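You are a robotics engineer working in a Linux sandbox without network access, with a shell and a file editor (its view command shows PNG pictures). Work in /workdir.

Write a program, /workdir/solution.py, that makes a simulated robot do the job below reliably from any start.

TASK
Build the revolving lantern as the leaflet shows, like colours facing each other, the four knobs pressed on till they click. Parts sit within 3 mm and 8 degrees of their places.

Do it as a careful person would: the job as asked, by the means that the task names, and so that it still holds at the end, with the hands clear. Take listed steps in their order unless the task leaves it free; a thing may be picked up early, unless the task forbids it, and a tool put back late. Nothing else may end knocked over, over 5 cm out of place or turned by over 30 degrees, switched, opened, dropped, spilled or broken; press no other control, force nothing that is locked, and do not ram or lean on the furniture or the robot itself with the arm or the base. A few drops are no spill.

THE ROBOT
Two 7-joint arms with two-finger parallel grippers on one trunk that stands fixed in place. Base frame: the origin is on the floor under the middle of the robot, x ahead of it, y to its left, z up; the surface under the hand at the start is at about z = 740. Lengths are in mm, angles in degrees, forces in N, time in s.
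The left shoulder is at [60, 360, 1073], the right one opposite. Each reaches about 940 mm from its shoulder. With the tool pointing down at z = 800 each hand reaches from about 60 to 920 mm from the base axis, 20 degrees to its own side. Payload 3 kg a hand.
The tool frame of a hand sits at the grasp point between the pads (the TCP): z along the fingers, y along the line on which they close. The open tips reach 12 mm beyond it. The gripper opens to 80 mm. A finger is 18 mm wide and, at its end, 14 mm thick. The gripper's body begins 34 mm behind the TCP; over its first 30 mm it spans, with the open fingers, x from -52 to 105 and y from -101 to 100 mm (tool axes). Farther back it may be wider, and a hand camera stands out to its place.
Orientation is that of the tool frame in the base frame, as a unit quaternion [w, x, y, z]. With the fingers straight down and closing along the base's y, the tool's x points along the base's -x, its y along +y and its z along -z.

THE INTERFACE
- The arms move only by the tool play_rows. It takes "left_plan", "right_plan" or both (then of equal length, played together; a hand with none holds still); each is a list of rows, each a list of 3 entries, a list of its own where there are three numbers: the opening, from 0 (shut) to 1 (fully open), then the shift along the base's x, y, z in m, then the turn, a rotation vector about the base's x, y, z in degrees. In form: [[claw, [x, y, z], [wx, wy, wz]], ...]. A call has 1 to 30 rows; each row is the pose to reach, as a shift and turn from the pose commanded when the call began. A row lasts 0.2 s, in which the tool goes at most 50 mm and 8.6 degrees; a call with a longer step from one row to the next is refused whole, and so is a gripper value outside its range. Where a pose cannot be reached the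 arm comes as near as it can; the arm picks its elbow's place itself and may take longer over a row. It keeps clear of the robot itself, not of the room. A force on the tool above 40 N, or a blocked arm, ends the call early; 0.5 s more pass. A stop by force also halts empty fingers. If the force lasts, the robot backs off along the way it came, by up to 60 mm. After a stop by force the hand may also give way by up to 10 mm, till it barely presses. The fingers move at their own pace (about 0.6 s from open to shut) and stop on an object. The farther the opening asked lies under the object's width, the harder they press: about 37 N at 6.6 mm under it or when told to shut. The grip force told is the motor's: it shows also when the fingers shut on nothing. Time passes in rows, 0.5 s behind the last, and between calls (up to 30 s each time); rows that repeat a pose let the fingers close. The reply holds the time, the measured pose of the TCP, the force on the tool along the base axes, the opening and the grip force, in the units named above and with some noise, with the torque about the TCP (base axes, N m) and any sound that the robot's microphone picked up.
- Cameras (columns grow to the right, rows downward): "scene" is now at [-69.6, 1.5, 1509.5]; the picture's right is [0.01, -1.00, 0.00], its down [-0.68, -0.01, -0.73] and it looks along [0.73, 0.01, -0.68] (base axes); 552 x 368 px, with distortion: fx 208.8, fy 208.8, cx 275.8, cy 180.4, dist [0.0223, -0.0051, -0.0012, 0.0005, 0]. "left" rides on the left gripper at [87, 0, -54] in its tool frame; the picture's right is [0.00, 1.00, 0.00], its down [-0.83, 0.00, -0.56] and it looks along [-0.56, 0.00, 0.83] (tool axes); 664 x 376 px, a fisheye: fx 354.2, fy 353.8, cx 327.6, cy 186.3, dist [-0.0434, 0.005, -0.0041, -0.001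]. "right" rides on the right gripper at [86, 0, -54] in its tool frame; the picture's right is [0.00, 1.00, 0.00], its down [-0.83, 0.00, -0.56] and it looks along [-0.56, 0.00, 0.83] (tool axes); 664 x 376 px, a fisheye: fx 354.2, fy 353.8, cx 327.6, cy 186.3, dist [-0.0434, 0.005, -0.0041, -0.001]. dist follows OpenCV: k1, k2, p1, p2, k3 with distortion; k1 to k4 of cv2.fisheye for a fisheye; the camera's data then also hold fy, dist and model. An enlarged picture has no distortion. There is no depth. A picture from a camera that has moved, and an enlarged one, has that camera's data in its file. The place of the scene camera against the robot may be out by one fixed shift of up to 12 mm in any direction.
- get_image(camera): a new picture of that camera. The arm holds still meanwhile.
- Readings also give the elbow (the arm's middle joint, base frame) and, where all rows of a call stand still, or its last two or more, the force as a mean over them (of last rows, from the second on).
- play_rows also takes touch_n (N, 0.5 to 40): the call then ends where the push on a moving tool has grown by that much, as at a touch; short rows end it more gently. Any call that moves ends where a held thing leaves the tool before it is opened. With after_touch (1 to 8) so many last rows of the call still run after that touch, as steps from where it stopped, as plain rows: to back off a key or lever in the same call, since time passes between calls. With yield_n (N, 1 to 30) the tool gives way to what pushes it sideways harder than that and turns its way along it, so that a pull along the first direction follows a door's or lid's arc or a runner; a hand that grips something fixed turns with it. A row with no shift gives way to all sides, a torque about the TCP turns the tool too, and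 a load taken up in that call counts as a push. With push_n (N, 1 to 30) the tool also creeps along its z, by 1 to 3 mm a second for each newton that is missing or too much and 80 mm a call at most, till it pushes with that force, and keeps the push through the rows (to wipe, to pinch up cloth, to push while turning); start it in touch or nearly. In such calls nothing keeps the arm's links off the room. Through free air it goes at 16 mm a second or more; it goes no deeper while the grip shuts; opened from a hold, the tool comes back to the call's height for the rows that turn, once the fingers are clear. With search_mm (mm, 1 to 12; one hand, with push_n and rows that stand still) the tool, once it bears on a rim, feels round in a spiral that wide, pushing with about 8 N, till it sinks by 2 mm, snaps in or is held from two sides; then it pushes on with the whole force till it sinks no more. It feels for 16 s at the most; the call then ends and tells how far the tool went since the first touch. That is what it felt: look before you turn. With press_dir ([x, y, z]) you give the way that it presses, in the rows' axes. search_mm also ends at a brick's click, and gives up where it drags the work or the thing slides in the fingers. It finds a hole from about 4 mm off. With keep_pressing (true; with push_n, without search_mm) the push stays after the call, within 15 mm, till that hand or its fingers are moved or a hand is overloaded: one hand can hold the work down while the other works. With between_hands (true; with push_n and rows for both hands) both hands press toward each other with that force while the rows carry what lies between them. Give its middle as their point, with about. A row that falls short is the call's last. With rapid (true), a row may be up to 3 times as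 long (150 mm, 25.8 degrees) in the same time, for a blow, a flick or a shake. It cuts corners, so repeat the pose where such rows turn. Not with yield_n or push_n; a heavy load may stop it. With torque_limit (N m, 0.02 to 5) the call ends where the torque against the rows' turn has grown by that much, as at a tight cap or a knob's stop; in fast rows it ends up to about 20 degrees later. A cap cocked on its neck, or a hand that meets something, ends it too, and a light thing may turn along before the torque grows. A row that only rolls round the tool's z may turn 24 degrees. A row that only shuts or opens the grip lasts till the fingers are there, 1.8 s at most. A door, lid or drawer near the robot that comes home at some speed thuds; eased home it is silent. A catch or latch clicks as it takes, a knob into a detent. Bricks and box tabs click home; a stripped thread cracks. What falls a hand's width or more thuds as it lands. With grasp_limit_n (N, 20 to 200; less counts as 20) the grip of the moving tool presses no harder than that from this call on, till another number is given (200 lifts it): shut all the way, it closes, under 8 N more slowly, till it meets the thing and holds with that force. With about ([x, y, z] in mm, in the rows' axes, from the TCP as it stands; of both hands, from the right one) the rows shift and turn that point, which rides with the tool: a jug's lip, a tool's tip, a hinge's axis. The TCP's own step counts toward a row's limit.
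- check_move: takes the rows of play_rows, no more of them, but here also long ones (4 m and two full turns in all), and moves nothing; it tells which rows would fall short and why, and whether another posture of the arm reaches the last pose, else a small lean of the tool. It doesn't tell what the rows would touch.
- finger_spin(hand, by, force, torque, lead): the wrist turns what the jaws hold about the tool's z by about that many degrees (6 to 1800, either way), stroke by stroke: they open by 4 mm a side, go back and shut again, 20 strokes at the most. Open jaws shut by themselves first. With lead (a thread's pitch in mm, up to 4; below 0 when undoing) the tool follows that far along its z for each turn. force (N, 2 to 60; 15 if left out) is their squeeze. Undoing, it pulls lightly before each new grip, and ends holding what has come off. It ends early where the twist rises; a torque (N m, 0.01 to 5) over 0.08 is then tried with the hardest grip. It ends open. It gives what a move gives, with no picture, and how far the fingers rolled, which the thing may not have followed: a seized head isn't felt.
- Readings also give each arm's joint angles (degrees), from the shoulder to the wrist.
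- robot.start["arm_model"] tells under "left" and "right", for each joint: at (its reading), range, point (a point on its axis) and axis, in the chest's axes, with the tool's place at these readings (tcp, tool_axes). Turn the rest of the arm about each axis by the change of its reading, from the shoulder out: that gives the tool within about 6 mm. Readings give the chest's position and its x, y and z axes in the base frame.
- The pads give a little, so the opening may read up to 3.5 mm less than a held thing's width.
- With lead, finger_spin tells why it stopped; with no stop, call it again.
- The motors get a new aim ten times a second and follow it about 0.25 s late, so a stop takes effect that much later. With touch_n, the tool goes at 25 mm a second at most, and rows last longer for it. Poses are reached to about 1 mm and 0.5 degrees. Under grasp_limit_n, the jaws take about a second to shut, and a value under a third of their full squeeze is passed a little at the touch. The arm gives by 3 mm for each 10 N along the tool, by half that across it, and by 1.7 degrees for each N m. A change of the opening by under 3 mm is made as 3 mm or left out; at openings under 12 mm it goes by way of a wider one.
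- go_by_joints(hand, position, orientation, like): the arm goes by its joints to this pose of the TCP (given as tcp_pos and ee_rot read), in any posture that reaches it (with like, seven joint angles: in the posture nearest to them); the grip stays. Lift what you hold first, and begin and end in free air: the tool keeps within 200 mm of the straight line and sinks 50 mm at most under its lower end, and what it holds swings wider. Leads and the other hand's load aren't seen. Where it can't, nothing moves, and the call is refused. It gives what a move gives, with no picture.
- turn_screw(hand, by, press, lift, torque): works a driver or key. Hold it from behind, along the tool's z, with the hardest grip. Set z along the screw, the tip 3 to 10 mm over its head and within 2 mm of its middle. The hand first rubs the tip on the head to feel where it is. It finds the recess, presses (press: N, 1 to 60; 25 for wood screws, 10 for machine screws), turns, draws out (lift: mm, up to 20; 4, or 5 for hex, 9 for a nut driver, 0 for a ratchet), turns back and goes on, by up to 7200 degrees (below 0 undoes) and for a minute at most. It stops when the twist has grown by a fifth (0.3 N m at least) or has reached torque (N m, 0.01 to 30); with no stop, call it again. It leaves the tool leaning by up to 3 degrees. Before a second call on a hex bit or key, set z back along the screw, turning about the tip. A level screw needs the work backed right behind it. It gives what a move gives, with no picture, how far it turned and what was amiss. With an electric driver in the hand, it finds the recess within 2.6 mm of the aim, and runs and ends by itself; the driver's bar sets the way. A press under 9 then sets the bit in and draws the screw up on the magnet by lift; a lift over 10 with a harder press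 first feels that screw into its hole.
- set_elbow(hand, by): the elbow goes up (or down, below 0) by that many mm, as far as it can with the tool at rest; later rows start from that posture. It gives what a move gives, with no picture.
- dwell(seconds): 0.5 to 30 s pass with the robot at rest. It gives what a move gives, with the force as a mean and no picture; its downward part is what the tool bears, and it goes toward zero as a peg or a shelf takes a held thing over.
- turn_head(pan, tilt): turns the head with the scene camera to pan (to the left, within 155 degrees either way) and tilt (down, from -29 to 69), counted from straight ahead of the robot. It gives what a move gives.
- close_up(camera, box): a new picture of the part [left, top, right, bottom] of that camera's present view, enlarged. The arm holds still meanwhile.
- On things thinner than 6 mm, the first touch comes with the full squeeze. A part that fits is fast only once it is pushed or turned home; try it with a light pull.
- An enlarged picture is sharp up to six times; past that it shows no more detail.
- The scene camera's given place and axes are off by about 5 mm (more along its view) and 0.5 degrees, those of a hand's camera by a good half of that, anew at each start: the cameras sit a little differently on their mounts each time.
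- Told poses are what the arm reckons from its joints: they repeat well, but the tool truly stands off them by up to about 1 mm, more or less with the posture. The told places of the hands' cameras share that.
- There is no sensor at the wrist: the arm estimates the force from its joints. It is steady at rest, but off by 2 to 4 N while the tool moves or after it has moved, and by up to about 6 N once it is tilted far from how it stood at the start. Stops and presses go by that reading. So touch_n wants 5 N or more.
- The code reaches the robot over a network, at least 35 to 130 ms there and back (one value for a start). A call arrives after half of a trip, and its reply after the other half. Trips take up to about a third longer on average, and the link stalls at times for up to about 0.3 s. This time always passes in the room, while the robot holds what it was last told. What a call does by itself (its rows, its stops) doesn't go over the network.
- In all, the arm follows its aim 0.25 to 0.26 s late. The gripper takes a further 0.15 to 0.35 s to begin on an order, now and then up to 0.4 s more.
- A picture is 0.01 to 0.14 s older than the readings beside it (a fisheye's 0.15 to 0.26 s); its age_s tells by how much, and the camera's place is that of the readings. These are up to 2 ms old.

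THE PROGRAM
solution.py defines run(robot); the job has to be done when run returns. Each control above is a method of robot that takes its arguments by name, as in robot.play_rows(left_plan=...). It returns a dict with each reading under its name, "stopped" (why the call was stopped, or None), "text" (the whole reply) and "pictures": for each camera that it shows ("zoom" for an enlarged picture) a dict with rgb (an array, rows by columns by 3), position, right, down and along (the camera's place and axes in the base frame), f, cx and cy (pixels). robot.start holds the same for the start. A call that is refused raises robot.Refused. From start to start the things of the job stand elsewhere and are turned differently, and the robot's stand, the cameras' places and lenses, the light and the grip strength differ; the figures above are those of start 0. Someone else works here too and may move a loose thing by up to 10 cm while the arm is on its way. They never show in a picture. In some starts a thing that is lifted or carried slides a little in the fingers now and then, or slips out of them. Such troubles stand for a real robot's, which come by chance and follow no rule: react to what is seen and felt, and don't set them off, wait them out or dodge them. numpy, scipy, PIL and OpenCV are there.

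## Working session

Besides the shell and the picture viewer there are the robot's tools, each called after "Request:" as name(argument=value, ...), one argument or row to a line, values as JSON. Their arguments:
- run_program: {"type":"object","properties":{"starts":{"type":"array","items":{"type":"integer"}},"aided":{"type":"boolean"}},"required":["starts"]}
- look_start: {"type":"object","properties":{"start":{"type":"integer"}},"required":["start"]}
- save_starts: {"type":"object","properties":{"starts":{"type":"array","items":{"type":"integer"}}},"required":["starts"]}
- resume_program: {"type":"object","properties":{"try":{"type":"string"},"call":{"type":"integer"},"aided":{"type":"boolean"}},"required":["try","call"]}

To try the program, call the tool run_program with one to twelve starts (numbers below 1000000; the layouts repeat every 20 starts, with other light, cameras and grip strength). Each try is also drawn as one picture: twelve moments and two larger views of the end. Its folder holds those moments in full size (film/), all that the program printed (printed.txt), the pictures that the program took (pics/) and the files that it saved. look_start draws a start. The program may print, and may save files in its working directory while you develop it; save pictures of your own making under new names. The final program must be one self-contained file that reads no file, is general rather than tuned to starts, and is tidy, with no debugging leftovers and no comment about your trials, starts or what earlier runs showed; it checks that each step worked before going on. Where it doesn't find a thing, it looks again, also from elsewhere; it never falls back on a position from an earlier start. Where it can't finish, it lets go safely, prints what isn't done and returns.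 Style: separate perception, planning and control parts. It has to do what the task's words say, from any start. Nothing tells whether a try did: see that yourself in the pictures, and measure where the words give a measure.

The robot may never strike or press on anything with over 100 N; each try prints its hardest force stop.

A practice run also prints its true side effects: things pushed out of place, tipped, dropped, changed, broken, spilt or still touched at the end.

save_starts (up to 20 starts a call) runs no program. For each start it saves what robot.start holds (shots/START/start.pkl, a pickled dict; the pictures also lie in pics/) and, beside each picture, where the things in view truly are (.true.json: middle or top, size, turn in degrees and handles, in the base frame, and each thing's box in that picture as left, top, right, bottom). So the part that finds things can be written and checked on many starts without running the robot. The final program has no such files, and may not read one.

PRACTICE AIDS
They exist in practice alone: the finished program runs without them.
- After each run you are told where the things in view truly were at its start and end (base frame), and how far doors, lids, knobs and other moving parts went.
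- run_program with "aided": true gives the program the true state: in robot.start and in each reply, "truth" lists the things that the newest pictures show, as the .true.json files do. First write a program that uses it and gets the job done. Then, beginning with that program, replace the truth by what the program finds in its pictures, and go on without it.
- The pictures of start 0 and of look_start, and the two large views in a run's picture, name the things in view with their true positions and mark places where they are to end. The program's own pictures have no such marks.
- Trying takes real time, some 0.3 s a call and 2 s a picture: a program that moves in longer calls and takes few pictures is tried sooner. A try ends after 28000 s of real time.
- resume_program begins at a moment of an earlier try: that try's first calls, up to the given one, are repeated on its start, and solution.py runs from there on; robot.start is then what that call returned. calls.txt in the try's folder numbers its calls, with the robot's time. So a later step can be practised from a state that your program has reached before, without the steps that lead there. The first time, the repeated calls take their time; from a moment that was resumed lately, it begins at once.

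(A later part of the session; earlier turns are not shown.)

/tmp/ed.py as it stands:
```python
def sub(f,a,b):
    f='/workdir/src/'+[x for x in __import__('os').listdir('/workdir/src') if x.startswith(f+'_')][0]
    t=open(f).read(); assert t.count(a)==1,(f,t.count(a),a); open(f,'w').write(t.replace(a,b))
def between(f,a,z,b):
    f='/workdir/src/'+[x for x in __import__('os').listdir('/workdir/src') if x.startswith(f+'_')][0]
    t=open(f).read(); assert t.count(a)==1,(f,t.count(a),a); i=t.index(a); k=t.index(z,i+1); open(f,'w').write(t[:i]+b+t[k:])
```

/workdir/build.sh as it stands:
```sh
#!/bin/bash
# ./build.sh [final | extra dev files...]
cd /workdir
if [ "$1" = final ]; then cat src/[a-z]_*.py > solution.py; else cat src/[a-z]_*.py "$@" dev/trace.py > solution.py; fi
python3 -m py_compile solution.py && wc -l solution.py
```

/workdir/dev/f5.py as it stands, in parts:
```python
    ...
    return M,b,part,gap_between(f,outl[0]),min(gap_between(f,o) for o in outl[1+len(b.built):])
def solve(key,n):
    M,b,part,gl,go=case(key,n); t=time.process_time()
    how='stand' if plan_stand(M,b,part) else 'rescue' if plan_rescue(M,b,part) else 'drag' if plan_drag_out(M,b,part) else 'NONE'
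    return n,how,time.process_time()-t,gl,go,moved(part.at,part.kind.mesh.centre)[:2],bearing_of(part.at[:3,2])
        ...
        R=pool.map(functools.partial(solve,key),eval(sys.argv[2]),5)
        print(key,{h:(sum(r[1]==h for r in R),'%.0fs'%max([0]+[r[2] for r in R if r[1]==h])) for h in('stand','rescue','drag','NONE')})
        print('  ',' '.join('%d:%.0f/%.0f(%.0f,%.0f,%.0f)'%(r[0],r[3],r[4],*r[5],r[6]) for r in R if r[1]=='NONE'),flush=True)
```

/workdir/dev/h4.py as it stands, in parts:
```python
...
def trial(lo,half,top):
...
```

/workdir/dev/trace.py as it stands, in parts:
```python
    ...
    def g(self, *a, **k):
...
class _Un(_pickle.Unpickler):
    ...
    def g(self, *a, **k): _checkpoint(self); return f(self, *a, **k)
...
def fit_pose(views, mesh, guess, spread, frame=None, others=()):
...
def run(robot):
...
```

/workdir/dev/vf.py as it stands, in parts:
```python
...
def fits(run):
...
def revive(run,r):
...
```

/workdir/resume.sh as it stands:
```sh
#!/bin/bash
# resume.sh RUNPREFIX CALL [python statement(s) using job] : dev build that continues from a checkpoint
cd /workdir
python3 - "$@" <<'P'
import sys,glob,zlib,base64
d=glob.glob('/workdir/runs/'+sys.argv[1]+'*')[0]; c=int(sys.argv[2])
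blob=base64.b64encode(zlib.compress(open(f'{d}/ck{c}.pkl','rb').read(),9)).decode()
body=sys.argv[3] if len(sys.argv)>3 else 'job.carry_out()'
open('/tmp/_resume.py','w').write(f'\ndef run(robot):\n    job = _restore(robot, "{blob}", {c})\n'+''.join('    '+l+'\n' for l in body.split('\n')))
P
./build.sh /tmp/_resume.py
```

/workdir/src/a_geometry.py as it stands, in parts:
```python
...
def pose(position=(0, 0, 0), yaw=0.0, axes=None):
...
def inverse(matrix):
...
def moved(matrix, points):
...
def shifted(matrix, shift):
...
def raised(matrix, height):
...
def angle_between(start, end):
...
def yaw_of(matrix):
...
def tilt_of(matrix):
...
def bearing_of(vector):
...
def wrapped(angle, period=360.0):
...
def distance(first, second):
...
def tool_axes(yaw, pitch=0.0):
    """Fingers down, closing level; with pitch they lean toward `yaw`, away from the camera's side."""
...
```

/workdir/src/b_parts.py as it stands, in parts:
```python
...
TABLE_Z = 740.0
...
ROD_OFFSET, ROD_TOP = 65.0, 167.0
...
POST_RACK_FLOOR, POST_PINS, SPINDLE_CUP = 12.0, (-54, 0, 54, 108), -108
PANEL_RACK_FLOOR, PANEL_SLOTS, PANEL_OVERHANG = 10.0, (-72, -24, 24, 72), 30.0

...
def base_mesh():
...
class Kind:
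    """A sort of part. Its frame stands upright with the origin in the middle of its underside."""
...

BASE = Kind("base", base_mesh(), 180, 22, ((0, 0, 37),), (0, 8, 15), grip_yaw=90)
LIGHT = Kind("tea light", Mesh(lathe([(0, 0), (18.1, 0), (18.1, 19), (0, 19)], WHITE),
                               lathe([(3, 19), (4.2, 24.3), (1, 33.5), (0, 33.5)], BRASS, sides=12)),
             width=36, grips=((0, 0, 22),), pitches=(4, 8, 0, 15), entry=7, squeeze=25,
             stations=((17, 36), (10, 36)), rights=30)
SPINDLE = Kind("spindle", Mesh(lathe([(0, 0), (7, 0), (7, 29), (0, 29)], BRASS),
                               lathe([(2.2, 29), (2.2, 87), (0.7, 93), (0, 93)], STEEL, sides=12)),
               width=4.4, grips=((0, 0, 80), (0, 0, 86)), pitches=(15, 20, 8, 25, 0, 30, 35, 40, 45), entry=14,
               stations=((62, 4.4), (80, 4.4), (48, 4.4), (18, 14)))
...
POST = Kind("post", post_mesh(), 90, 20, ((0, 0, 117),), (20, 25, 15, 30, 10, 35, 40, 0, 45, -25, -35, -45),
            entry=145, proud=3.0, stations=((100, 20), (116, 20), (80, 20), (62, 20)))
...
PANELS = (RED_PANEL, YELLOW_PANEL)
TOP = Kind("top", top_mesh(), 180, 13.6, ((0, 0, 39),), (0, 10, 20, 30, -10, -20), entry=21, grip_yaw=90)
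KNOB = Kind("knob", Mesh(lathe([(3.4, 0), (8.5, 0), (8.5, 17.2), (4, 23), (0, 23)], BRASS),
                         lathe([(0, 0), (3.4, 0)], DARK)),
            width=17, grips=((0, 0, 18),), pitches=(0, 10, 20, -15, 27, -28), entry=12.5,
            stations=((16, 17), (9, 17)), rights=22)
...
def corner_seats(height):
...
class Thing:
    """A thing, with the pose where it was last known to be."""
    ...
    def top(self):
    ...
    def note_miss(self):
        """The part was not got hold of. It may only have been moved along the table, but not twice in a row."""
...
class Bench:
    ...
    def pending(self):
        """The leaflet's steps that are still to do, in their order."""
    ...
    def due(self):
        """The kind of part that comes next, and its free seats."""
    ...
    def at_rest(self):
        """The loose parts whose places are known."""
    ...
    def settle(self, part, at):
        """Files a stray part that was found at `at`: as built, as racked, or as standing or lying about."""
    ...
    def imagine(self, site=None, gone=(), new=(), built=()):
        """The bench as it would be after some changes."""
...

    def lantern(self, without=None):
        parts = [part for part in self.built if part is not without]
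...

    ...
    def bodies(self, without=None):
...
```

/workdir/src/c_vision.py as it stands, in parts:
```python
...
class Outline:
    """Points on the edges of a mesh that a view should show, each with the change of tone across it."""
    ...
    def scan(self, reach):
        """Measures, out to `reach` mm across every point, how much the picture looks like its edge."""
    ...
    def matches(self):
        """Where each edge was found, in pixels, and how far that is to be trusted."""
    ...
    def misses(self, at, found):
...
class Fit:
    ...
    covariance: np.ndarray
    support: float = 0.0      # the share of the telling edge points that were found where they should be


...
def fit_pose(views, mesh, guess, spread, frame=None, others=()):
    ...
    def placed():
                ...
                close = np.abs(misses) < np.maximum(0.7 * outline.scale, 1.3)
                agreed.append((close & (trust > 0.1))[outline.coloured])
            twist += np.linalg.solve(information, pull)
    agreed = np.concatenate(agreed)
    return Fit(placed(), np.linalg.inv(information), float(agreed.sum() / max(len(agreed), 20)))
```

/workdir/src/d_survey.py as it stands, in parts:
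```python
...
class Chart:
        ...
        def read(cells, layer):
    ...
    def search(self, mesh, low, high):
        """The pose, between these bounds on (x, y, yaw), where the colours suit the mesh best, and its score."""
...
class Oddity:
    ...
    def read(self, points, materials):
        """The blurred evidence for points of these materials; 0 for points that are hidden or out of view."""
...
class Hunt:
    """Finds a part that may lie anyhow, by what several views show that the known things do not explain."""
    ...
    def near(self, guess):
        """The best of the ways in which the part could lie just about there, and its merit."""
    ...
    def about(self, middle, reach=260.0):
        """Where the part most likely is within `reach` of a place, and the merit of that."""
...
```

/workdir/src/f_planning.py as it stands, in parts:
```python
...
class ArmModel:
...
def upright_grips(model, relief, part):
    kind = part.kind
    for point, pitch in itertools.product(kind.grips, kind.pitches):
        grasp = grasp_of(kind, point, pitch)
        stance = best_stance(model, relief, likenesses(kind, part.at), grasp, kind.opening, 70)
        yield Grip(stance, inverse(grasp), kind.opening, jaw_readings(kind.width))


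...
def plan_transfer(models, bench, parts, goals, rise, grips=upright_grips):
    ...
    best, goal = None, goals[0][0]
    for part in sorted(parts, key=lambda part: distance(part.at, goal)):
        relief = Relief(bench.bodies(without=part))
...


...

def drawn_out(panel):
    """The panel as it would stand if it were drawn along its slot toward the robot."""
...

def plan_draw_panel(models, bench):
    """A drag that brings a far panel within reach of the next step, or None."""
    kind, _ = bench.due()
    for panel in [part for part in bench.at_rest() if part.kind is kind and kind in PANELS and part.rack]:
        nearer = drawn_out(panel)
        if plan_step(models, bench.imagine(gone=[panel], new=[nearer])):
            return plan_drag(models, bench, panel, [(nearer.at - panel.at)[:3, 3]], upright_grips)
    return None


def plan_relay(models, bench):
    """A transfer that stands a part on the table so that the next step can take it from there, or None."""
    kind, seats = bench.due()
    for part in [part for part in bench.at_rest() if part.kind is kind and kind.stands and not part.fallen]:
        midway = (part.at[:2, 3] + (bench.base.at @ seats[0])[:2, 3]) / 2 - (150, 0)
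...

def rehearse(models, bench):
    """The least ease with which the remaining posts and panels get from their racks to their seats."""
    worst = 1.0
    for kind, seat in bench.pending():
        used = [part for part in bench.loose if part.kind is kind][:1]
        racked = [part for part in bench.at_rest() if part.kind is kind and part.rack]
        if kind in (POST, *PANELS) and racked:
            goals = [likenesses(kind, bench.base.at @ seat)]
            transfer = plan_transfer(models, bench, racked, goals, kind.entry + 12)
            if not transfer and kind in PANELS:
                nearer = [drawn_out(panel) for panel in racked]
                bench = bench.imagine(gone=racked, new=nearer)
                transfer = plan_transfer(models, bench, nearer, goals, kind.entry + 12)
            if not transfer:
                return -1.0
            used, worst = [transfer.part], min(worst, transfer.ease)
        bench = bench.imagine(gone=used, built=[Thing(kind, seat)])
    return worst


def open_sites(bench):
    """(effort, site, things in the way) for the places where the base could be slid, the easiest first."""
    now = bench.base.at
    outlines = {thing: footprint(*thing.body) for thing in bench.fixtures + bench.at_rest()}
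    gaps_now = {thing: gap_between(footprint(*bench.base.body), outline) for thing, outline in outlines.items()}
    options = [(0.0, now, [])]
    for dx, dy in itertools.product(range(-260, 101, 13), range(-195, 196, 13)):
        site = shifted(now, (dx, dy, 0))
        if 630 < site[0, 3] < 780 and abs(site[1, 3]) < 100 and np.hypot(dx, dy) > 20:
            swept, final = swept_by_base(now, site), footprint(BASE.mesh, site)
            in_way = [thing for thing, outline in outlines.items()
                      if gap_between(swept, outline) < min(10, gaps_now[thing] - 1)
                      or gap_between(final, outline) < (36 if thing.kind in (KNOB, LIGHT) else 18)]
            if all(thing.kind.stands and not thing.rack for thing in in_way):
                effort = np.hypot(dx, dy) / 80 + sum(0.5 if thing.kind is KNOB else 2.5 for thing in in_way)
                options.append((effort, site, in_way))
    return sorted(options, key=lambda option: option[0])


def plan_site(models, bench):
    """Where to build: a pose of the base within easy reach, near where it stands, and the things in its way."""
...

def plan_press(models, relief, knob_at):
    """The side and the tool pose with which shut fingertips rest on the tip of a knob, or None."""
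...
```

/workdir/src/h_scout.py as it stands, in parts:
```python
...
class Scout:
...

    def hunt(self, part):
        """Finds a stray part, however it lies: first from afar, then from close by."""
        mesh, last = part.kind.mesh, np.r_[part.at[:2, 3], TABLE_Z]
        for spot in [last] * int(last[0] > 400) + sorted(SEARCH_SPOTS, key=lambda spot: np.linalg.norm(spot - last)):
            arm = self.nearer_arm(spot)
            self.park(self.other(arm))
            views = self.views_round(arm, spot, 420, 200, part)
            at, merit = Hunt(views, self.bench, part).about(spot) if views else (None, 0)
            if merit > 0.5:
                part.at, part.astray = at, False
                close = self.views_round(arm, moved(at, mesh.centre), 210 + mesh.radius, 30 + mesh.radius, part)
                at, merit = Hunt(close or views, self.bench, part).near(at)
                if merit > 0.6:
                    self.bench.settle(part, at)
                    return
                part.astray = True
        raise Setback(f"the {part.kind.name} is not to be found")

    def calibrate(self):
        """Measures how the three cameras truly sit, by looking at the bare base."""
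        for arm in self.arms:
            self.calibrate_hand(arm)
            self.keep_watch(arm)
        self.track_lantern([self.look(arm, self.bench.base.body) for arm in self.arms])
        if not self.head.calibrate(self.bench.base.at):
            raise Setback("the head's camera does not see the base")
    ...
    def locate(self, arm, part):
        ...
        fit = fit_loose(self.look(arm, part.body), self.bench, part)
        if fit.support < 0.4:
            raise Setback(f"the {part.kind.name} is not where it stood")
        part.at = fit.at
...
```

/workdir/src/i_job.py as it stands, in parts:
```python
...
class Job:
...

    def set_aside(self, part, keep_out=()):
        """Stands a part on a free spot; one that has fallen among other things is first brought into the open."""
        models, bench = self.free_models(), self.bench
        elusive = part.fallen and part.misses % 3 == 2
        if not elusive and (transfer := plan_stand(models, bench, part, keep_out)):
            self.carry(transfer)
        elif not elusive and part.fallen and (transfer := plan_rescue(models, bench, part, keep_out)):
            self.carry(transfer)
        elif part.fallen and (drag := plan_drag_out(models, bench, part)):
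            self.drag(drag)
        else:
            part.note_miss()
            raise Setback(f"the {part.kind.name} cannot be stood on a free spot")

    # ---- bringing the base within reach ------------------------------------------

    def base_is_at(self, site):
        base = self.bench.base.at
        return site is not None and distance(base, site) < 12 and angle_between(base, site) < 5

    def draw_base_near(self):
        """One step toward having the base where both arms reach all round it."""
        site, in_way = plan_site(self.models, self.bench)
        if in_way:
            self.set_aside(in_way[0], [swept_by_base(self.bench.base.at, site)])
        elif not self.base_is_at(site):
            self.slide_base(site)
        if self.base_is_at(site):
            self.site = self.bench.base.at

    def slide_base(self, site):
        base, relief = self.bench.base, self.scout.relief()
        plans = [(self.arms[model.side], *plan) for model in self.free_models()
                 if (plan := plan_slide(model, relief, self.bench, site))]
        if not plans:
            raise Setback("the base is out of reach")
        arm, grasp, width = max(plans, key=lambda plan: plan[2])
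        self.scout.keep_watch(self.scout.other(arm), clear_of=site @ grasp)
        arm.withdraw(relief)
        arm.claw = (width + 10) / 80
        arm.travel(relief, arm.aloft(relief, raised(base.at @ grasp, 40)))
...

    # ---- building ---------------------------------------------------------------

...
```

```bash
cd /workdir; cat dev/vf.py; cat > /tmp/e2.py <<'E'
exec(open('/tmp/ed.py').read())
between('f','def drawn_out(panel):','def plan_relay(','''def plan_draw_panel(models, bench):
    """A drag along its slot that brings a far panel within reach of the next step, or None."""
    kind, _ = bench.due()
    panels = [part for part in bench.at_rest() if part.kind is kind and kind in PANELS and part.rack]
    for panel, overhang in itertools.product(panels, PANEL_OVERHANGS):
        along = -panel.rack.at[:3, 0] * np.sign(panel.rack.at[0, 0])
        shift = (overhang - (panel.at - panel.rack.at)[:3, 3] @ along) * along
        if plan_step(models, bench.imagine_shift(panel, shift)):
            if drag := plan_drag(models, bench, panel, [shift], upright_grips):
                return drag
    return None


''')
between('f','def rehearse(models, bench):','def plan_press(','''def rehearse(models, bench):
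    """The least ease with which the remaining posts and panels get from their racks to their seats."""
    worst = 1.0
    while bench.pending():
        kind, seats = bench.due()
        used, seat = [part for part in bench.loose if part.kind is kind][:1], seats[0]
        if kind in (POST, *PANELS) and any(part.kind is kind and part.rack for part in bench.at_rest()):
            transfer = plan_step(models, bench)
            if not transfer and (drag := plan_draw_panel(models, bench)):
                bench = bench.imagine_shift(drag.part, drag.shift)
                transfer = plan_step(models, bench)
            if not transfer:
                return -1.0
            used, worst = [transfer.part], min(worst, transfer.ease)
            seat = inverse(bench.base.at) @ transfer.place.part
        bench = bench.imagine(gone=used, built=[Thing(kind, seat)])
    return worst


def middle_handles(bench):
    """(kind, pose in the base's frame) of what the base can be slid by without swinging: its boss, or the top."""
    tops = [(TOP, part.at) for part in bench.built if part.kind is TOP]
    return tops if any(part.kind is SPINDLE for part in bench.built) else [(BASE, pose())]


def leading_rod(base, way):
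    return max(corner_seats(ROD_TOP - 2), key=lambda rod: moved(base, rod[:3, 3]) @ way)


def slid(bench, way, trail=120.0):
    """Where the base ends up when it is drawn along. Drawn by a rod, it swings in behind that rod like a cart."""
    base = bench.base.at
    if middle_handles(bench):
        return shifted(base, way)
    rod = moved(base, leading_rod(base, way)[:3, 3])
    swing = wrapped(bearing_of(way) - bearing_of(rod - base[:3, 3])) * (1 - np.exp(-np.linalg.norm(way) / trail))
    return pose(rod + way, swing) @ pose(-rod) @ base


def open_sites(bench):
    """(effort, site, things in the way) for the places where the base could be slid, the easiest first."""
    now = bench.base.at
    outlines = {thing: footprint(*thing.body) for thing in bench.fixtures + bench.at_rest()}
    gaps_now = {thing: gap_between(footprint(*bench.base.body), outline) for thing, outline in outlines.items()}
    options = [(0.0, now, [])]
    for dx, dy in itertools.product(range(-260, 101, 13), range(-195, 196, 13)):
        site = slid(bench, np.array([dx, dy, 0.0]))
        if 630 < site[0, 3] < 780 and abs(site[1, 3]) < 100 and distance(site, now) > 20:
            swept, final = swept_by_base(now, site), footprint(BASE.mesh, site)
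            in_way = [thing for thing, outline in outlines.items()
                      if gap_between(swept, outline) < min(10, gaps_now[thing] - 1)
                      or gap_between(final, outline) < (36 if thing.kind in (KNOB, LIGHT) else 18)]
            if all(thing.kind.stands and not thing.rack for thing in in_way):
                effort = np.hypot(dx, dy) / 80 + sum(0.5 if thing.kind is KNOB else 2.5 for thing in in_way)
                options.append((effort, site, in_way))
    return sorted(options, key=lambda option: option[0])


def plan_site(models, bench):
    """Where to build: a pose of the base within easy reach, near where it stands, and the things in its way."""
    options, tried = open_sites(bench), []
    for first in range(0, len(options), 20):
        batch = options[first:first + 20]
        for (effort, site, in_way), spare in zip(batch, reach_at_sites(models, bench, [site for _, site, _ in batch])):
            if (spare > 9 and len(tried) < 10 and all(distance(site, other) > 20 for _, other, _ in tried)
                    and (not effort or plan_slide(models, bench.imagine(gone=in_way), site))):
                tried.append((rehearse(models, bench.imagine(site=site, gone=in_way)), site, in_way))
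                if tried[-1][0] > 0.25:
                    return site, in_way
    return max(tried, key=lambda trial: trial[0], default=options[0])[1:]


def plan_room(models, bench, part):
    """A site of the base that leaves more room round a fallen part, and the things in its way; or None."""
    def room(site):
        return min(gap_between(footprint(BASE.mesh, site), footprint(*part.body)), 90)

    options = [(effort - room(site) / 20, site, in_way) for effort, site, in_way in open_sites(bench)
               if room(site) > room(bench.base.at) + 12 and not any(thing.fallen for thing in in_way)]
    return next(((site, in_way) for _, site, in_way in sorted(options, key=lambda option: option[0])[:30]
                 if plan_slide(models, bench.imagine(gone=in_way), site)), None)


def plan_slide(models, bench, site):
    """The side, the grasp and its width for sliding the base: by a handle in its middle, else by a rod; or None."""
    base, relief = bench.base.at, Relief(bench.bodies())
    rod = leading_rod(base, (site - base)[:3, 3])
    handles = [([like @ grasp_of(kind, point, pitch) for like in likenesses(kind, at)
                 for point in kind.grips for pitch in kind.pitches], kind.width) for kind, at in middle_handles(bench)]
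    if not any(part.kind is TOP for part in bench.built):
        handles.append(([rod @ pose(axes=tool_axes(yaw - yaw_of(base), pitch))
                         for yaw in (0, 30, -30) for pitch in (20, 35)], 6.0))
    for grasps, width in handles:
        ways = [(spare, model.side, grasp) for model in models for grasp, spare in zip(grasps, np.minimum(*[
                    model.solve([at @ grasp for grasp in grasps])[1] for at in (base, site)]))
                if spare > 3 and best_stance(model, relief, [base], grasp, width + 10, 60).ease > 0]
        if ways:
            return *max(ways, key=lambda way: way[0] + 60 * (tilt_of(way[2]) / 180))[1:], width
    return None


''')
sub('b','PANEL_RACK_FLOOR, PANEL_SLOTS, PANEL_OVERHANG = 10.0, (-72, -24, 24, 72), 30.0','PANEL_RACK_FLOOR, PANEL_SLOTS, PANEL_OVERHANGS = 10.0, (-72, -24, 24, 72), (30, 21, 12)')
sub('b','BASE = Kind("base", base_mesh(), 180, 22, ((0, 0, 37),), (0, 8, 15), grip_yaw=90)','BASE = Kind("base", base_mesh(), 180, 22, ((0, 0, 37), (0, 0, 38.5)), (0, 8, 15), grip_yaw=90)')
sub('b','''    def lantern(self, without=None):''','''    def imagine_shift(self, part, shift):
        return self.imagine(gone=[part], new=[Thing(part.kind, shifted(part.at, shift), rack=part.rack)])

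    def lantern(self, without=None):''')
E
sed -n 1,75p src/a_geometry.py | grep -A4 "^def \|^import\|^from" | grep -v '^--' | grep -v '^$' | head -90
```

```text
"""vf.py RUN_DIR F1 F2 ... [-u UP] [-c] : overlay of fits -> /tmp/m.png (-c crops round the fitted mesh)"""
exec(open('/workdir/dev/common.py').read())
def fits(run):
    out=[None]; f=open(run+'/fits.pkl','rb')
    try:
        while 1: out.append(pickle.load(f))
    except EOFError: return out
def dec(m): return globals()[m] if m=='HAND' else globals()[m].mesh if isinstance(m,str) else Mesh(*m)
def picfile(run,n):
    calls=[int(l.split()[0]) for l in open(run+'/calls.txt') if 'close_up' in l]
    files=sorted(glob.glob(run+'/pics/*_zoom.png'),key=lambda f:int(os.path.basename(f).split('_')[0]))
    off=int(open(run+'/offset').read()) if os.path.exists(run+'/offset') else 0
    return files[calls.index(n+off)-(len(calls)-len(files))]
def revive(run,r):
    V=[]
    for d in r['views']:
        v=View(rect.load(picfile(run,d['n'])),d['gains']); v.camera=d['camera']; v.blinds=[(dec(m),a) for m,a in d['blinds']]; v.n=d['n']; V.append(v)
    return V,dec(r['mesh']),[(dec(m),a) for m,a in r['others']]
def draw(v,mesh,at,others,crop,size=400,label=''):
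    o=Outline(v,mesh,at,others,500); px=v.project(moved(at,mesh.corners)).clip(0,v.size)
    lo,hi=(px.min(0)-15,px.max(0)+15) if crop else (np.zeros(2),v.size*1.)
    s=size/max((hi-lo).max(),40); c=(lo+hi)/2; A=np.array([[s,0,size/2-s*c[0]],[0,s,size/2-s*c[1]]])
    im=cv2.warpAffine((v.rgb[:,:,::-1]*330).clip(0,255).astype(np.uint8),A,(size,size),flags=cv2.INTER_CUBIC if s>1 else cv2.INTER_AREA)
    for p,k in zip(o.pixels,o.coloured):
        q=np.rint(A@[*p,1]).astype(int)
        if 0<=q.min() and q.max()<size: im[q[1]:q[1]+1+size//500,q[0]:q[0]+1+size//500]=(255,255,0) if k else (255,0,255)
    cv2.putText(im,label,(2,12),0,.45,(0,255,255),1); return im
if __name__=='__main__':
    run=sys.argv[1] if '/' in sys.argv[1] else glob.glob('/workdir/runs/'+sys.argv[1]+'*')[0]; a=sys.argv[2:]; F=fits(run); ims=[]
    size=int(next((x[2:] for x in a if x.startswith('-s')),400))
    for k in [int(x) for x in a if x.isdigit()]:
        V,m,o=revive(run,F[k]); ims+=[draw(v,m,F[k]['at'],o,'-c' in a,size,f'F{k} #{v.n}') for v in V]
    rect.tile(ims,min(len(ims),1250//size),'/tmp/m.png')
import copy
import itertools
from dataclasses import dataclass, field
import cv2
import numpy as np
from scipy import ndimage, optimize
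from scipy.spatial.transform import Rotation
# =============================================================================
# Geometry: poses are 4 x 4 matrices, lengths in mm, angles in degrees
# =============================================================================
def turn(vector):
    return Rotation.from_rotvec(vector, degrees=True).as_matrix()
def turn_between(start, end):
    """The rotation vector, in base axes, that takes one pose's axes to the other's."""
    return Rotation.from_matrix(end[:3, :3] @ start[:3, :3].T).as_rotvec(degrees=True)
def pose(position=(0, 0, 0), yaw=0.0, axes=None):
    matrix = np.eye(4)
    matrix[:3, :3] = turn([0, 0, yaw]) if axes is None else axes
    matrix[:3, 3] = position
    return matrix
def inverse(matrix):
    return pose(-matrix[:3, 3] @ matrix[:3, :3], axes=matrix[:3, :3].T)
def moved(matrix, points):
    return np.asarray(points, float) @ matrix[:3, :3].T + matrix[:3, 3]
def shifted(matrix, shift):
    return pose(matrix[:3, 3] + shift, axes=matrix[:3, :3])
def raised(matrix, height):
    return shifted(matrix, height * UP)
def lengthwise(matrix, length):
    return shifted(matrix, length * matrix[:3, 2])
def small_motion(twist):
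    return pose(twist[:3], axes=turn(twist[3:]))
def offset_between(start, end):
    return np.r_[end[:3, 3] - start[:3, 3], turn_between(start, end)]
def angle_between(start, end):
    return float(np.linalg.norm(turn_between(start, end)))
def blend(start, end, share):
    return pose(start[:3, 3] + share * (end[:3, 3] - start[:3, 3]),
                axes=turn(share * turn_between(start, end)) @ start[:3, :3])
def yaw_of(matrix):
    return bearing_of(matrix[:3, 0])
def tilt_of(matrix):
    return np.degrees(np.arccos(np.clip(matrix[2, 2], -1, 1)))
```

```bash
cd /workdir; python3 /tmp/e2.py; cat > /tmp/e3.py <<'E'
exec(open('/tmp/ed.py').read())
between('f','def plan_slide(models, bench, site):','def plan_press(','''def plan_slide(models, bench, site):
    """The side, the grasp and its width for sliding the base: by a handle in its middle, else by a rod; or None."""
    base = bench.base.at
    ends = [(at, Relief(bench.imagine(site=at).bodies())) for at in (base, site)]
    handles = [([like @ grasp_of(kind, point, pitch) for point in kind.grips for pitch in kind.pitches
                 for like in likenesses(kind, at)], kind.width) for kind, at in middle_handles(bench)]
    if not any(part.kind is TOP for part in bench.built):
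        rod = leading_rod(base, (site - base)[:3, 3])
        handles.append(([rod @ pose(axes=tool_axes(heading - yaw_of(base), pitch))
                         for pitch in (20, 35) for heading in (0, 30, -30)], 6.0))
    for grasps, width in handles:
        ways = []
        for model in models:
            spares = np.minimum(*[model.solve([at @ grasp for grasp in grasps])[1] for at, _ in ends])
            ways += [(min(spare, 15), model.side, grasp) for spare, grasp in zip(spares, grasps) if spare > 3]
        for _, side, grasp in sorted(ways, key=lambda way: -way[0]):
            model = next(model for model in models if model.side == side)
            if all(best_stance(model, relief, [at], grasp, width + 10, 60).ease > 0 for at, relief in ends):
                return side, grasp, width
    return None


''')
between('i','    def set_aside(self','    # ---- building','''    def set_aside(self, part, keep_out=()):
        """Stands a part on a free spot; one that has fallen among other things is first brought into the open."""
        models, bench = self.free_models(), self.bench
        elusive = part.fallen and part.misses % 3 == 2
        if not elusive and (transfer := plan_stand(models, bench, part, keep_out)):
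            self.carry(transfer)
        elif not elusive and part.fallen and (transfer := plan_rescue(models, bench, part, keep_out)):
            self.carry(transfer)
        elif part.fallen and (drag := plan_drag_out(models, bench, part)):
            self.drag(drag)
        elif part.fallen and (room := plan_room(models, bench, part)):
            self.move_base(*room)
            self.site = bench.base.at
        else:
            part.note_miss()
            raise Setback(f"the {part.kind.name} cannot be stood on a free spot")

    # ---- bringing the base within reach ------------------------------------------

    def base_is_at(self, site):
        base = self.bench.base.at
        return site is not None and distance(base, site) < 12 and angle_between(base, site) < 5

    def draw_base_near(self):
        """One step toward having the base where both arms reach all round it."""
        site, in_way = plan_site(self.free_models() if self.holder() is None else self.models, self.bench)
        if not self.base_is_at(site):
            self.move_base(site, in_way)
        if self.base_is_at(site):
            self.site = self.bench.base.at

    def move_base(self, site, in_way):
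        """Sets one thing aside that is in the base's way, or else slides the base."""
        if in_way:
            self.set_aside(in_way[0], [swept_by_base(self.bench.base.at, site)])
        else:
            self.slide_base(site)

    def slide_base(self, site):
        base, relief = self.bench.base, self.scout.relief()
        plan = plan_slide(self.free_models(), self.bench, site)
        if not plan:
            raise Setback("the base is out of reach")
        arm, grasp, width = self.arms[plan[0]], *plan[1:]
        self.scout.keep_watch(self.scout.other(arm), clear_of=site @ grasp)
        arm.withdraw(relief)
        arm.claw = (width + 10) / 80
        arm.travel(relief, arm.aloft(relief, raised(base.at @ grasp, 40)))
        self.scout.lantern_views(arm, base.body)
        arm.descend(base.at @ grasp)
        arm.shut()
        if arm.feels(jaw_readings(width)):
            arm.glide(shifted(arm.aim, (site @ grasp - base.at @ grasp)[:3, 3]), step=6)
            base.at = shifted(site, (arm.tool - site @ grasp)[:3, 3] * (1, 1, 0))
        arm.open(arm.opening)
        arm.glide(arm.aloft(relief, raised(arm.aim, 40)), rest=2)
        self.scout.lantern_views(arm, base.body)

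''')
sub('i','plan_site(self.free_models() if self.holder() is None else self.models, self.bench)','plan_site(self.models, self.bench)')
between('h','    def hunt(self, part):','    def calibrate(self):','''    def hunt(self, part):
        """Finds a stray part, however it lies: first from afar, then from close by.

        A doubtful find is only accepted when a search of the whole table has brought no better one.
        """
        mesh, last = part.kind.mesh, np.r_[part.at[:2, 3], TABLE_Z]
        best, most = part.at, 0.0
        for spot in [last] * int(last[0] > 400) + sorted(SEARCH_SPOTS, key=lambda spot: np.linalg.norm(spot - last)):
            arm = self.nearer_arm(spot)
            self.park(self.other(arm))
            views = self.views_round(arm, spot, 420, 200, part)
            at, merit = Hunt(views, self.bench, part).about(spot) if views else (None, 0)
            if merit > 0.5:
                part.at, part.astray = at, False
                close = self.views_round(arm, moved(at, mesh.centre), 210 + mesh.radius, 30 + mesh.radius, part)
                at, merit = Hunt(close or views, self.bench, part).near(at)
                best, most = (at, merit) if merit > most else (best, most)
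                part.at, part.astray = best, True
            if most > 0.85:
                break
        if most < 0.6:
            raise Setback(f"the {part.kind.name} is not to be found")
        self.bench.settle(part, best)

''')
sub('f','''    for point, pitch in itertools.product(kind.grips, kind.pitches):
        grasp = grasp_of(kind, point, pitch)
        stance = best_stance(model, relief, likenesses(kind, part.at), grasp, kind.opening, 70)''','''    for point, pitch in itertools.product(kind.grips, kind.pitches):
        grasp = grasp_of(kind, point, pitch)
        stance = best_stance(model, relief, likenesses(kind, part.at), grasp, kind.opening, 70)''')
sub('f','for part in sorted(parts, key=lambda part: distance(part.at, goal)):','for part in sorted(parts, key=lambda part: (part.misses // 2, distance(part.at, goal))):')
E
python3 /tmp/e3.py; ./build.sh; cat > dev/sup.py <<'E'
# coloured vs shaded support of the recorded fits
exec(open('/workdir/dev/vf.py').read().split("if __name__")[0])
import re
def both(V,m,at,o):
    C,S=[],[]
    for v in V:
        ol=Outline(v,m,at,o)
        if len(ol)<12: continue
        ol.scan(0.6); found,trust=ol.matches(); ok=(np.abs(ol.misses(at,found))<np.maximum(0.7*ol.scale,1.3))&(trust>0.1)
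        C+=list(ok[ol.coloured]); S+=list(ok[~ol.coloured])
    return sum(C)/max(len(C),20),len(C),sum(S)/max(len(S),20),len(S)
def one(run):
    F=fits(run); out=[]
    for k,r in enumerate(F):
        if r and r['spread'] is not None and isinstance(r['mesh'],str) and len(r['views'])==1 and r['mesh']!='BASE' and r['spread'][0]==3 and r['spread'][2]==0.7:
            V,m,o=revive(run,r); g=np.random.default_rng(k)
            wrong=fit_pose(V,m,shifted(r['at'],moved(pose(yaw=g.uniform(0,360)),(27,0,0))),r['spread'],None,o).at
            out.append((run[-8:],k,r['mesh'],both(V,m,r['at'],o),both(V,m,wrong,o),distance(wrong,r['at'])))
    return out
if __name__=='__main__':
    from multiprocessing import Pool
    R=sum(Pool(2).map(one,sorted(glob.glob('/workdir/runs/031_*'))),[]); pickle.dump(R,open('/tmp/sup.pkl','wb'))
    for name in sorted({r[2] for r in R}):
        A=np.array([r[3] for r in R if r[2]==name]); W=np.array([r[4] for r in R if r[2]==name and r[5]>8])
        print(name,len(A),'true col',np.percentile(A[:,0],(2,10,50)).round(2),'shade',np.percentile(A[:,2],(2,10,50)).round(2),'n',np.median(A[:,[1,3]],0),'| wrong col',np.percentile(W[:,0],(50,90,100)).round(2),'shade',np.percentile(W[:,2],(50,90,100)).round(2))
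    for r in R:
        if r[3][0]<0.55: print(r[0],r[1],r[2],'%.2f/%d %.2f/%d'%r[3],end='; ')
E
OMP_NUM_THREADS=1 timeout 570 python3 dev/sup.py
```

```text
2751 solution.py
KNOB 132 true col [0.42 0.53 0.64] shade [0.08 0.76 0.91] n [225.  72.] | wrong col [0.   0.   0.16] shade [0.   0.14 0.76]
LIGHT 56 true col [0.09 0.94 0.97] shade [0.1  0.96 0.96] n [522.5 166. ] | wrong col [0.   0.01 0.03] shade [0.02 0.12 0.29]
POST 58 true col [0.22 0.24 0.87] shade [0.   0.87 0.97] n [104.  105.5] | wrong col [0.02 0.33 0.43] shade [0.29 0.53 1.  ]
RED_PANEL 22 true col [0.9  0.93 0.96] shade [0.41 0.43 0.61] n [401.5 203.5] | wrong col [0.22 0.47 0.67] shade [0.28 0.44 0.7 ]
SPINDLE 24 true col [0.72 0.76 0.89] shade [0.89 0.91 0.97] n [109. 278.] | wrong col [0.   0.09 0.28] shade [0.36 0.54 0.73]
TOP 9 true col [0.85 0.86 0.9 ] shade [0.95 0.95 0.99] n [467. 144.] | wrong col [0.02 0.21 0.38] shade [0.34 0.53 0.75]
WHEEL 20 true col [0.96 0.97 1.  ] shade [0.81 0.82 0.85] n [225. 622.] | wrong col [0.04 0.06 0.07] shade [0.13 0.16 0.22]
YELLOW_PANEL 18 true col [0.96 0.97 0.99] shade [0.41 0.52 0.7 ] n [374.5 229. ] | wrong col [0.31 0.47 0.5 ] shade [0.24 0.47 0.5 ]
_start11 29 LIGHT 0.00/537 0.00/163; _start11 250 KNOB 0.51/218 0.81/81; _start11 301 KNOB 0.52/206 0.94/83; _start11 327 KNOB 0.53/205 0.96/83; _start12 21 KNOB 0.53/219 0.84/88; _start15 17 KNOB 0.53/222 0.99/88; _start15 108 POST 0.46/37 0.97/335; _start15 284 KNOB 0.54/219 0.77/82; _start15 339 KNOB 0.53/205 0.73/83; _start17 249 KNOB 0.52/215 0.71/80; _start17 295 KNOB 0.54/202 1.00/81; _start18 254 KNOB 0.50/202 0.95/82; _start18 277 KNOB 0.55/204 0.75/83; _start18 300 KNOB 0.55/202 0.93/82; _start18 323 KNOB 0.55/202 0.76/82; _start18 325 KNOB 0.00/312 0.00/70; _start19 17 KNOB 0.53/224 0.88/89; _start19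 21 KNOB 0.55/222 1.00/89; 1_start2 327 KNOB 0.55/209 0.90/86; 1_start3 112 POST 0.27/56 1.00/405; 1_start3 114 POST 0.23/56 0.99/407; 1_start3 118 POST 0.22/60 0.99/410; 1_start3 122 POST 0.22/58 0.99/411; 1_start3 126 POST 0.26/58 1.00/409; 1_start3 130 POST 0.25/57 0.99/407; 1_start3 134 POST 0.24/58 0.99/409; 1_start3 138 POST 0.25/57 0.98/406; 1_start3 142 POST 0.26/58 0.99/408; 1_start3 146 POST 0.23/57 0.99/406; 1_start3 150 POST 0.23/57 0.99/407; 1_start4 23 KNOB 0.00/311 0.00/71; 1_start4 125 POST 0.19/54 0.99/396; 1_start4 258 KNOB 0.52/218 0.75/80; 1_start4 310 KNOB 0.54/205 0.85/82; 1_start4 336 KNOB 0.54/204 0.79/82; 1_start5 21 KNOB 0.55/223 0.84/89; 1_start5 243 KNOB 0.51/204 0.90/83; 1_start5 272 KNOB 0.50/217 1.00/81; 1_start5 295 KNOB 0.50/206 0.90/83; 1_start5 318 KNOB 0.54/206 0.83/83; 1_start8 25 KNOB 0.54/219 0.94/87; 1_start8 66 LIGHT 0.00/535 0.00/163; 1_start8 274 KNOB 0.53/205 0.84/82; 1_start8 323 KNOB 0.54/204 0.90/83; 1_start9 38 KNOB 0.30/19 0.05/1; 1_start9 158 POST 0.43/42 0.98/102; 1_start9 311 KNOB 0.49/199 0.94/80; 1_start9 357 KNOB 0.51/212 0.99/78; 
```

```bash
cd /workdir; cat > /tmp/e4.py <<'E'
exec(open('/tmp/ed.py').read())
sub('c','''    support: float = 0.0      # the share of the telling edge points that were found where they should be
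''','''    support: float = 0.0      # the share of the points on edges between colours that were found where they should be
    shading: float = 0.0      # the same for edges that show only by their shading
''')
sub('c','''                agreed.append((close & (trust > 0.1))[outline.coloured])
''','''                agreed.append(close & (trust > 0.1))
''')
sub('c','''    agreed = np.concatenate(agreed)
    return Fit(placed(), np.linalg.inv(information), float(agreed.sum() / max(len(agreed), 20)))''','''    agreed, coloured = np.concatenate(agreed), np.concatenate([outline.coloured for outline in outlines])
    shares = [float(agreed[sort].sum() / max(sort.sum(), 20)) for sort in (coloured, ~coloured)]
    return Fit(placed(), np.linalg.inv(information), *shares)''')
sub('h','''        if fit.support < 0.4:
            raise Setback(f"the {part.kind.name} is not where it stood")''','''        if fit.support < 0.4 and fit.shading < 0.8:
            raise Setback(f"the {part.kind.name} is not where it stood")''')
E
python3 /tmp/e4.py; ./build.sh; cat dev/f4.py; export OMP_NUM_THREADS=1; timeout 560 python3 dev/f4.py "range(17)"
```

```text
2753 solution.py
exec(open('/workdir/dev/common.py').read())
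class R_:
    def __init__(s,st): s.start=st
def bench_of(s):
    b=Bench(); T=truth(s); get=lambda k:[at for kk,at in T if kk is k]
    b.base.at=pose(get(BASE)[0][:3,3],wrapped(yaw_of(get(BASE)[0]),180))
    P=np.array([a[:3,3] for a in get(POST)]); yaw=wrapped(yaw_of(get(POST)[0]),90)
    sp=get(SPINDLE)[0][:3,3] if get(SPINDLE) else None
    d=P[np.argmax(P[:,1])]-P[np.argmin(P[:,1])]; yaw=np.degrees(np.arctan2(-d[0],d[1]))
    c=P.mean(0)-turn([0,0,yaw])@[0,27,0]; b.relocate(b.fixtures[0],pose((*c[:2],740),yaw))
    P=np.array([a[:3,3] for a in get(RED_PANEL)]); b.relocate(b.fixtures[1],pose((*P.mean(0)[:2],740),yaw_of(get(RED_PANEL)[0])))
    b.fixtures[2].at=pose((960,20,740))
    for k in (TOP,WHEEL,LIGHT,KNOB):
        A=get(k)
        for i,p in enumerate([p for p in b.loose if p.kind is k]): p.at=A[i] if i<len(A) else pose((575,-40-60*(i-2),740))
    for i,p in enumerate([p for p in b.loose if p.kind is PANEL]): p.kind=(RED_PANEL,YELLOW_PANEL)[(i+s)%2]
    return b
def simulate(s,steps=range(17)):
    st=pickle.load(open(f'shots/{s}/start.pkl','rb')); b=bench_of(s); M=[ArmModel(st,k) for k in('left','right')]
    t0=time.time(); was=b.base.at; site,way=plan_site(M,b); t0=time.time()-t0
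    sl=max([p[1] for m in M if (p:=plan_slide(m,Relief(b.bodies()),b,site))],default=0); b.base.at=site
    for t in way: t.at=next(free_spots(b,t,[swept_by_base(was,site)],t.at[:2,3]))
    out=f'{s:2d} {t0:.0f}s ({was[0,3]:.0f},{was[1,3]:.0f},{yaw_of(was):.0f})->({site[0,3]:.0f},{site[1,3]:.0f}) w{sl:.0f} '+''.join(t.kind.name[0] for t in way)
    f=lambda c:' %s%d:%.1f'%(c.side[0],np.degrees(np.arctan2(-c.grip.stance.tool[2,0],-c.grip.stance.tool[2,2])).round(),c.ease)
    for i,(kind,seat) in enumerate(STEPS):
        c=None
        if i in steps:
            c=plan_step(M,b)
            if not c and (r:=plan_relay(M,b)): out+=' relay'+f(r); r.part.at=r.place.part; r.part.rack=None; c=plan_step(M,b)
            if not c and (r:=plan_draw_panel(M,b)): out+=' draw'; r.part.at=shifted(r.part.at,r.shift); c=plan_step(M,b)
            out+=' |'*(i in(2,4,8,12,13))+(f(c) if c else ' XXX')
        b.build(c.part if c else next(p for p in b.loose if p.kind is kind), inverse(b.base.at)@c.place.part if c else seat)
    return out.replace(':0.',':.').replace(':1.0','')
if __name__=='__main__':
    from multiprocessing import Pool
    import functools
    for o in Pool(2).imap(functools.partial(simulate,steps=eval(sys.argv[1])),eval(sys.argv[2]) if len(sys.argv)>2 else range(20)): print(o,flush=True)multiprocessing.pool.RemoteTraceback: 
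"""
Traceback (most recent call last):
  File "/workdir/dev/f4.py", line 21, in simulate
    sl=max([p[1] for m in M if (p:=plan_slide(m,Relief(b.bodies()),b,site))],default=0); b.base.at=site
                                   ~~~~~~~~~~^^^^^^^^^^^^^^^^^^^^^^^^^^^^^
TypeError: plan_slide() takes 3 positional arguments but 4 were given
"""

The above exception was the direct cause of the following exception:

Traceback (most recent call last):
  File "/workdir/dev/f4.py", line 37, in <module>
    for o in Pool(2).imap(functools.partial(simulate,steps=eval(sys.argv[1])),eval(sys.argv[2]) if len(sys.argv)>2 else range(20)): print(o,flush=True)
             ~~~~~~~~~~~~^^^^^^^^^^^^^^^^^^^^^^^^^^^^^^^^^^^^^^^^^^^^^^^^^^^^^^^^^^^^^^^^^^^^^^^^^^^^^^^^^^^^^^^^^^^^^^^^^^^^^^^^^
TypeError: plan_slide() takes 3 positional arguments but 4 were given
```

```bash
cd /workdir; sed -i 's/sl=max(\[p\[1\] for m in M if (p:=plan_slide(m,Relief(b.bodies()),b,site))\],default=0)/sl=(plan_slide(M,b.imagine(gone=way),site) or [0]*3)[2]*(distance(was,site)>1)/' dev/f4.py; sed -i "s/else 'drag' if plan_drag_out(M,b,part) else 'NONE'/else 'drag' if plan_drag_out(M,b,part) else room(M,b,part)/; s/for h in('stand','rescue','drag','NONE')/for h in sorted({r[1] for r in R})/; s/if r\[1\]=='NONE'/if 'NONE' in r[1]/" dev/f5.py; python3 - <<'E'
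s=open('/workdir/dev/f5.py').read()
s=s.replace("def solve(key,n):","""def room(M,b,part):
    for k in range(2):
        r=plan_room(M,b,part)
        if not r: break
        b=b.imagine(site=r[0],gone=r[1])
        if plan_stand(M,b,part) or plan_rescue(M,b,part) or plan_drag_out(M,b,part): return 'room%d'%k
    return 'NONE%d'%k
def solve(key,n):""")
open('/workdir/dev/f5.py','w').write(s)
E
export OMP_NUM_THREADS=1; timeout 300 python3 dev/f4.py "range(17)" | cut -c1-170; timeout 270 python3 dev/f5.py K "[7,27,30,34,40,51,55,63,91,94,95]"
```

```text
 0 1s (743,8,0)->(717,8) w22 k l4:.3 l4:.3 | l15 l0 | l20 l-35:.5 l20:.6 l25:.6 | r25:.7 r15:.9 r20:.9 r15 | r0:.9 | l0:.6 r0:.7 l0 r0
 1 2s (721,43,5)->(708,17) w22 k l4:.3 l4:.3 | l20:.6 l0 | l20:.6 l-25:.5 l20:.6 l20 | r25:.6 r15:.9 r15 r15 | r0:.9 | l0 r10 l0 r0
 2 2s (741,18,-22)->(741,-8) w22  l4:.3 l4:.3 | l25:.1 l0 | l-25:.5 l-25:.5 l20:.6 l20 | r15:.7 r15 r20:.7 r15 | r0 | r27:.4 r0 l0 l0
 3 6s (765,55,9)->(700,16) w22 kkk l4:.3 l4:.2 | l15 l0 | l20:.7 l-35:.8 l20 l20 | r30:.4 r15:.9 r20:.7 r15 | r0:.9 | l0 r0:.7 l0 r0
 4 2s (787,81,-3)->(722,29) w22 kk l4:.3 l4:.3 | l15 l0 | l20:.9 l-35:.9 l20:.6 l20 | r30:.5 r15 r15 r15 | r0 | l0:.8 r10 l0 r0
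 5 1s (793,68,14)->(689,16) w22 k l4:.3 l4:.1 | l20:.6 l0 | l20:.6 l15:.6 l20 l20 | r20:.5 r15:.9 r15 r15:.6 | r0:.9 | l0:.5 r0:.8 l0 r0:.6
 6 1s (721,20,-9)->(721,20) w0  l4:.3 l4:.3 | l20:.6 l0 | l30:.6 l-25:.5 l20:.6 l20 | r20:.7 r15 r15 r15 | r0 | l20:.6 r0:.9 l0 r0
 7 2s (741,77,9)->(702,12) w22 k l4:.3 r4:.3 | l15 l0 | l20:.6 l-25:.9 l20 l20 | r25:.6 r15:.9 r15 r15 | r0:.9 | l0 r0:.7 l0 r0
 8 26s (754,81,6)->(689,55) w22 kk l4:.3 l4:.3 | l15 l0 | l20:.6 l15:.6 l20:.7 l20 | r25:.6 r15:.9 r15 r35:.1 | r0:.9 | l0 r0:.6 l0 r0
 9 2s (781,27,18)->(690,1) w22 kk l4:.3 l4:.1 | l20:.6 l0 | l20:.6 l-35:.5 l20 l20 | r25:.5 r15:.9 r15 r15 | r0 | l0 r0:.8 l0:.6 r0
10 1s (745,20,-6)->(719,7) w22 k l4:.3 l4:.3 | l25:.6 l0 | l20:.6 l-25:.5 l20:.6 l20 | r20:.8 r15 r15 r15 | r0 | l0:.5 r0:.6 l0 r0
11 1s (740,22,-36)->(714,9) w22 k l4:.3 l4:.3 | l15 l0 | l15:.5 l15:.5 l20 l20 | r15 r15 r25:.5 r15 | r0 | l10:.7 r0 l0 r0
12 2s (795,65,-13)->(717,65) w22 tkk l4:.3 l4:.3 | l15 l0 | l20:.5 l15:.6 l20 l20 | r25:.8 r15 r25:.7 r-15:.9 | r0:.6 | l0:.6 r0:.6 l0 r0
13 3s (795,65,-16)->(743,26) w22 k l4:.3 l4:.3 | l15 l0 | l-25:.5 l-25:.5 l20:.6 l20:.5 | r25:.7 r-15:.5 r25:.7 r15 | r10 | l10:.7 r10 l0 r0
14 1s (767,14,15)->(702,-12) w22 k l4:.3 l4:.1 | l25:.2 l0 | l20:.6 l-35:.5 l20:.7 l20 | r25:.5 r15:.9 r15 r15 | r0 | l0 r0:.7 l0 r0
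15 22s (715,47,3)->(715,8) w22 k l4:.3 l4:.3 | l15 l0 | l20:.7 l-35:.7 l20 l20 | r25:.6 r35:.1 r20:.6 r15 | r0:.9 | l0 r0:.6 l0 r0
16 2s (798,51,-27)->(746,-14) w6  l4:.3 l4:.3 | l15 l0:.9 | l-25:.5 l-25:.5 l20 l20 | r15:.9 r15 r25:.7 r15 | r0 | r27:.4 r0 l0 r0
17 2s (753,12,-6)->(727,-1) w22 k l4:.3 l4:.3 relay l40:.9 | l15 l0:.6 | l15:.6 l-25:.5 l20:.6 l20 | r20:.6 r-15:.5 r15 r15 | r0 | l10 r0:.8 l0 r0
18 2s (789,60,19)->(672,34) w22 kk l4:.3 relay l4 r4:.3 | l15 l0 | l20:.8 l15:.6 l20 l20 | r20:.5 r15:.9 r35:.3 r15 | r0 | l0:.6 r0:.8 l0 r0
19 2s (751,20,32)->(660,20) w22 kk l4:.3 l4:.3 | l15 l0 | l20:.6 l15:.6 l20:.6 l20 | r15:.5 r15:.9 r15 r15 | r0 | l0 r10 l0 l0
K {'room0': (11, '19s')}
   
```

```bash
cd /workdir
export OMP_NUM_THREADS=1; grep -B1 -m1 "^add_part" <(sed -n '/SETBACK the spindle slipped/,$p' runs/031_start12/log.txt); timeout 570 python3 dev/f5.py S "range(60)"
```

```text
== CK 253 built 2 t0
add_part
S {'NONE0': (4, '6s'), 'NONE1': (2, '11s'), 'drag': (4, '4s'), 'rescue': (45, '32s'), 'room0': (2, '13s'), 'stand': (3, '1s')}
   5:152/12(942,244,84) 6:55/39(883,29,135) 8:150/15(923,256,93) 18:121/40(909,124,-95) 51:2/59(857,12,20) 55:159/2(917,225,-143)
```

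```bash
cd /workdir; ./resume.sh 031_start12 253 'while len(job.bench.built) < 4 and _S["calls"] < 250: job.attempt(job.next_step)'
```

```text
2757 solution.py
```

Request:
resume_program(
  try="031_start12",
  call=253,
)

```text
start 12: the program ran to its end; ended at 1312 s after 334 calls; force stops 0; side effects: none; picture: runs/032_start12/film.png
truly, at the start (base frame, mm): lantern base middle [795.0, 65.0, 824.0], turned -103.0 degrees; lantern post middle [866.0, 462.0, 814.0], turned -103.0 degrees; lantern panel middle [806.0, -86.0, 808.0], turned 4.0 degrees; lantern post middle [855.0, 409.0, 814.0], turned -103.0 degrees; lantern panel middle [810.0, -138.0, 808.0], turned 4.0 degrees; lantern post middle [843.0, 357.0, 814.0], turned -103.0 degrees; lantern panel middle [813.0, -182.0, 808.0], turned 4.0 degrees; lantern post middle [831.0, 304.0, 814.0], turned -103.0 degrees; lantern panel middle [817.0, -234.0, 808.0], turned 4.0 degrees; tea light middle [587.0, 128.0, 757.0], turned -58.0 degrees; tea light middle [624.0, 277.0, 757.0], turned -62.0 degrees; lantern spindle middle [819.0, 251.0, 798.0], turned -103.0 degrees; shadow wheel middle [716.0, 239.0, 771.0], turned -86.0 degrees; lantern top middle [658.0, -265.0, 762.0], turned -89.0 degrees; lantern knob middle [655.0, 86.0, 751.0], turned -77.0 degrees; lantern knob middle [653.0, 3.0, 751.0], turned -104.0 degrees
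truly, at the end (base frame, mm): lantern base middle [637.0, 4.0, 824.0], turned -119.0 degrees; lantern post middle [866.0, 462.0, 814.0], turned -103.0 degrees; lantern panel middle [801.0, -92.0, 808.0], turned 7.0 degrees; lantern post middle [855.0, 409.0, 814.0], turned -103.0 degrees; lantern panel middle [807.0, -144.0, 808.0], turned 7.0 degrees; lantern post middle [843.0, 357.0, 814.0], turned -103.0 degrees; lantern panel middle [812.0, -187.0, 808.0], turned 7.0 degrees; lantern post middle [831.0, 304.0, 814.0], turned -103.0 degrees; lantern panel middle [818.0, -239.0, 808.0], turned 7.0 degrees; tea light middle [619.0, -28.0, 779.0], turned -178.0 degrees; tea light middle [654.0, 35.0, 779.0], turned 1.0 degrees; lantern spindle middle [740.0, 341.0, 786.0], turned 174.0 degrees; shadow wheel middle [716.0, 239.0, 771.0], turned -86.0 degrees; lantern top middle [658.0, -265.0, 762.0], turned -89.0 degrees; lantern knob middle [598.0, 180.0, 751.0], turned -92.0 degrees; lantern knob middle [539.0, -139.0, 751.0], turned -134.0 degrees
calls 334 cpu 130 wall 590
```

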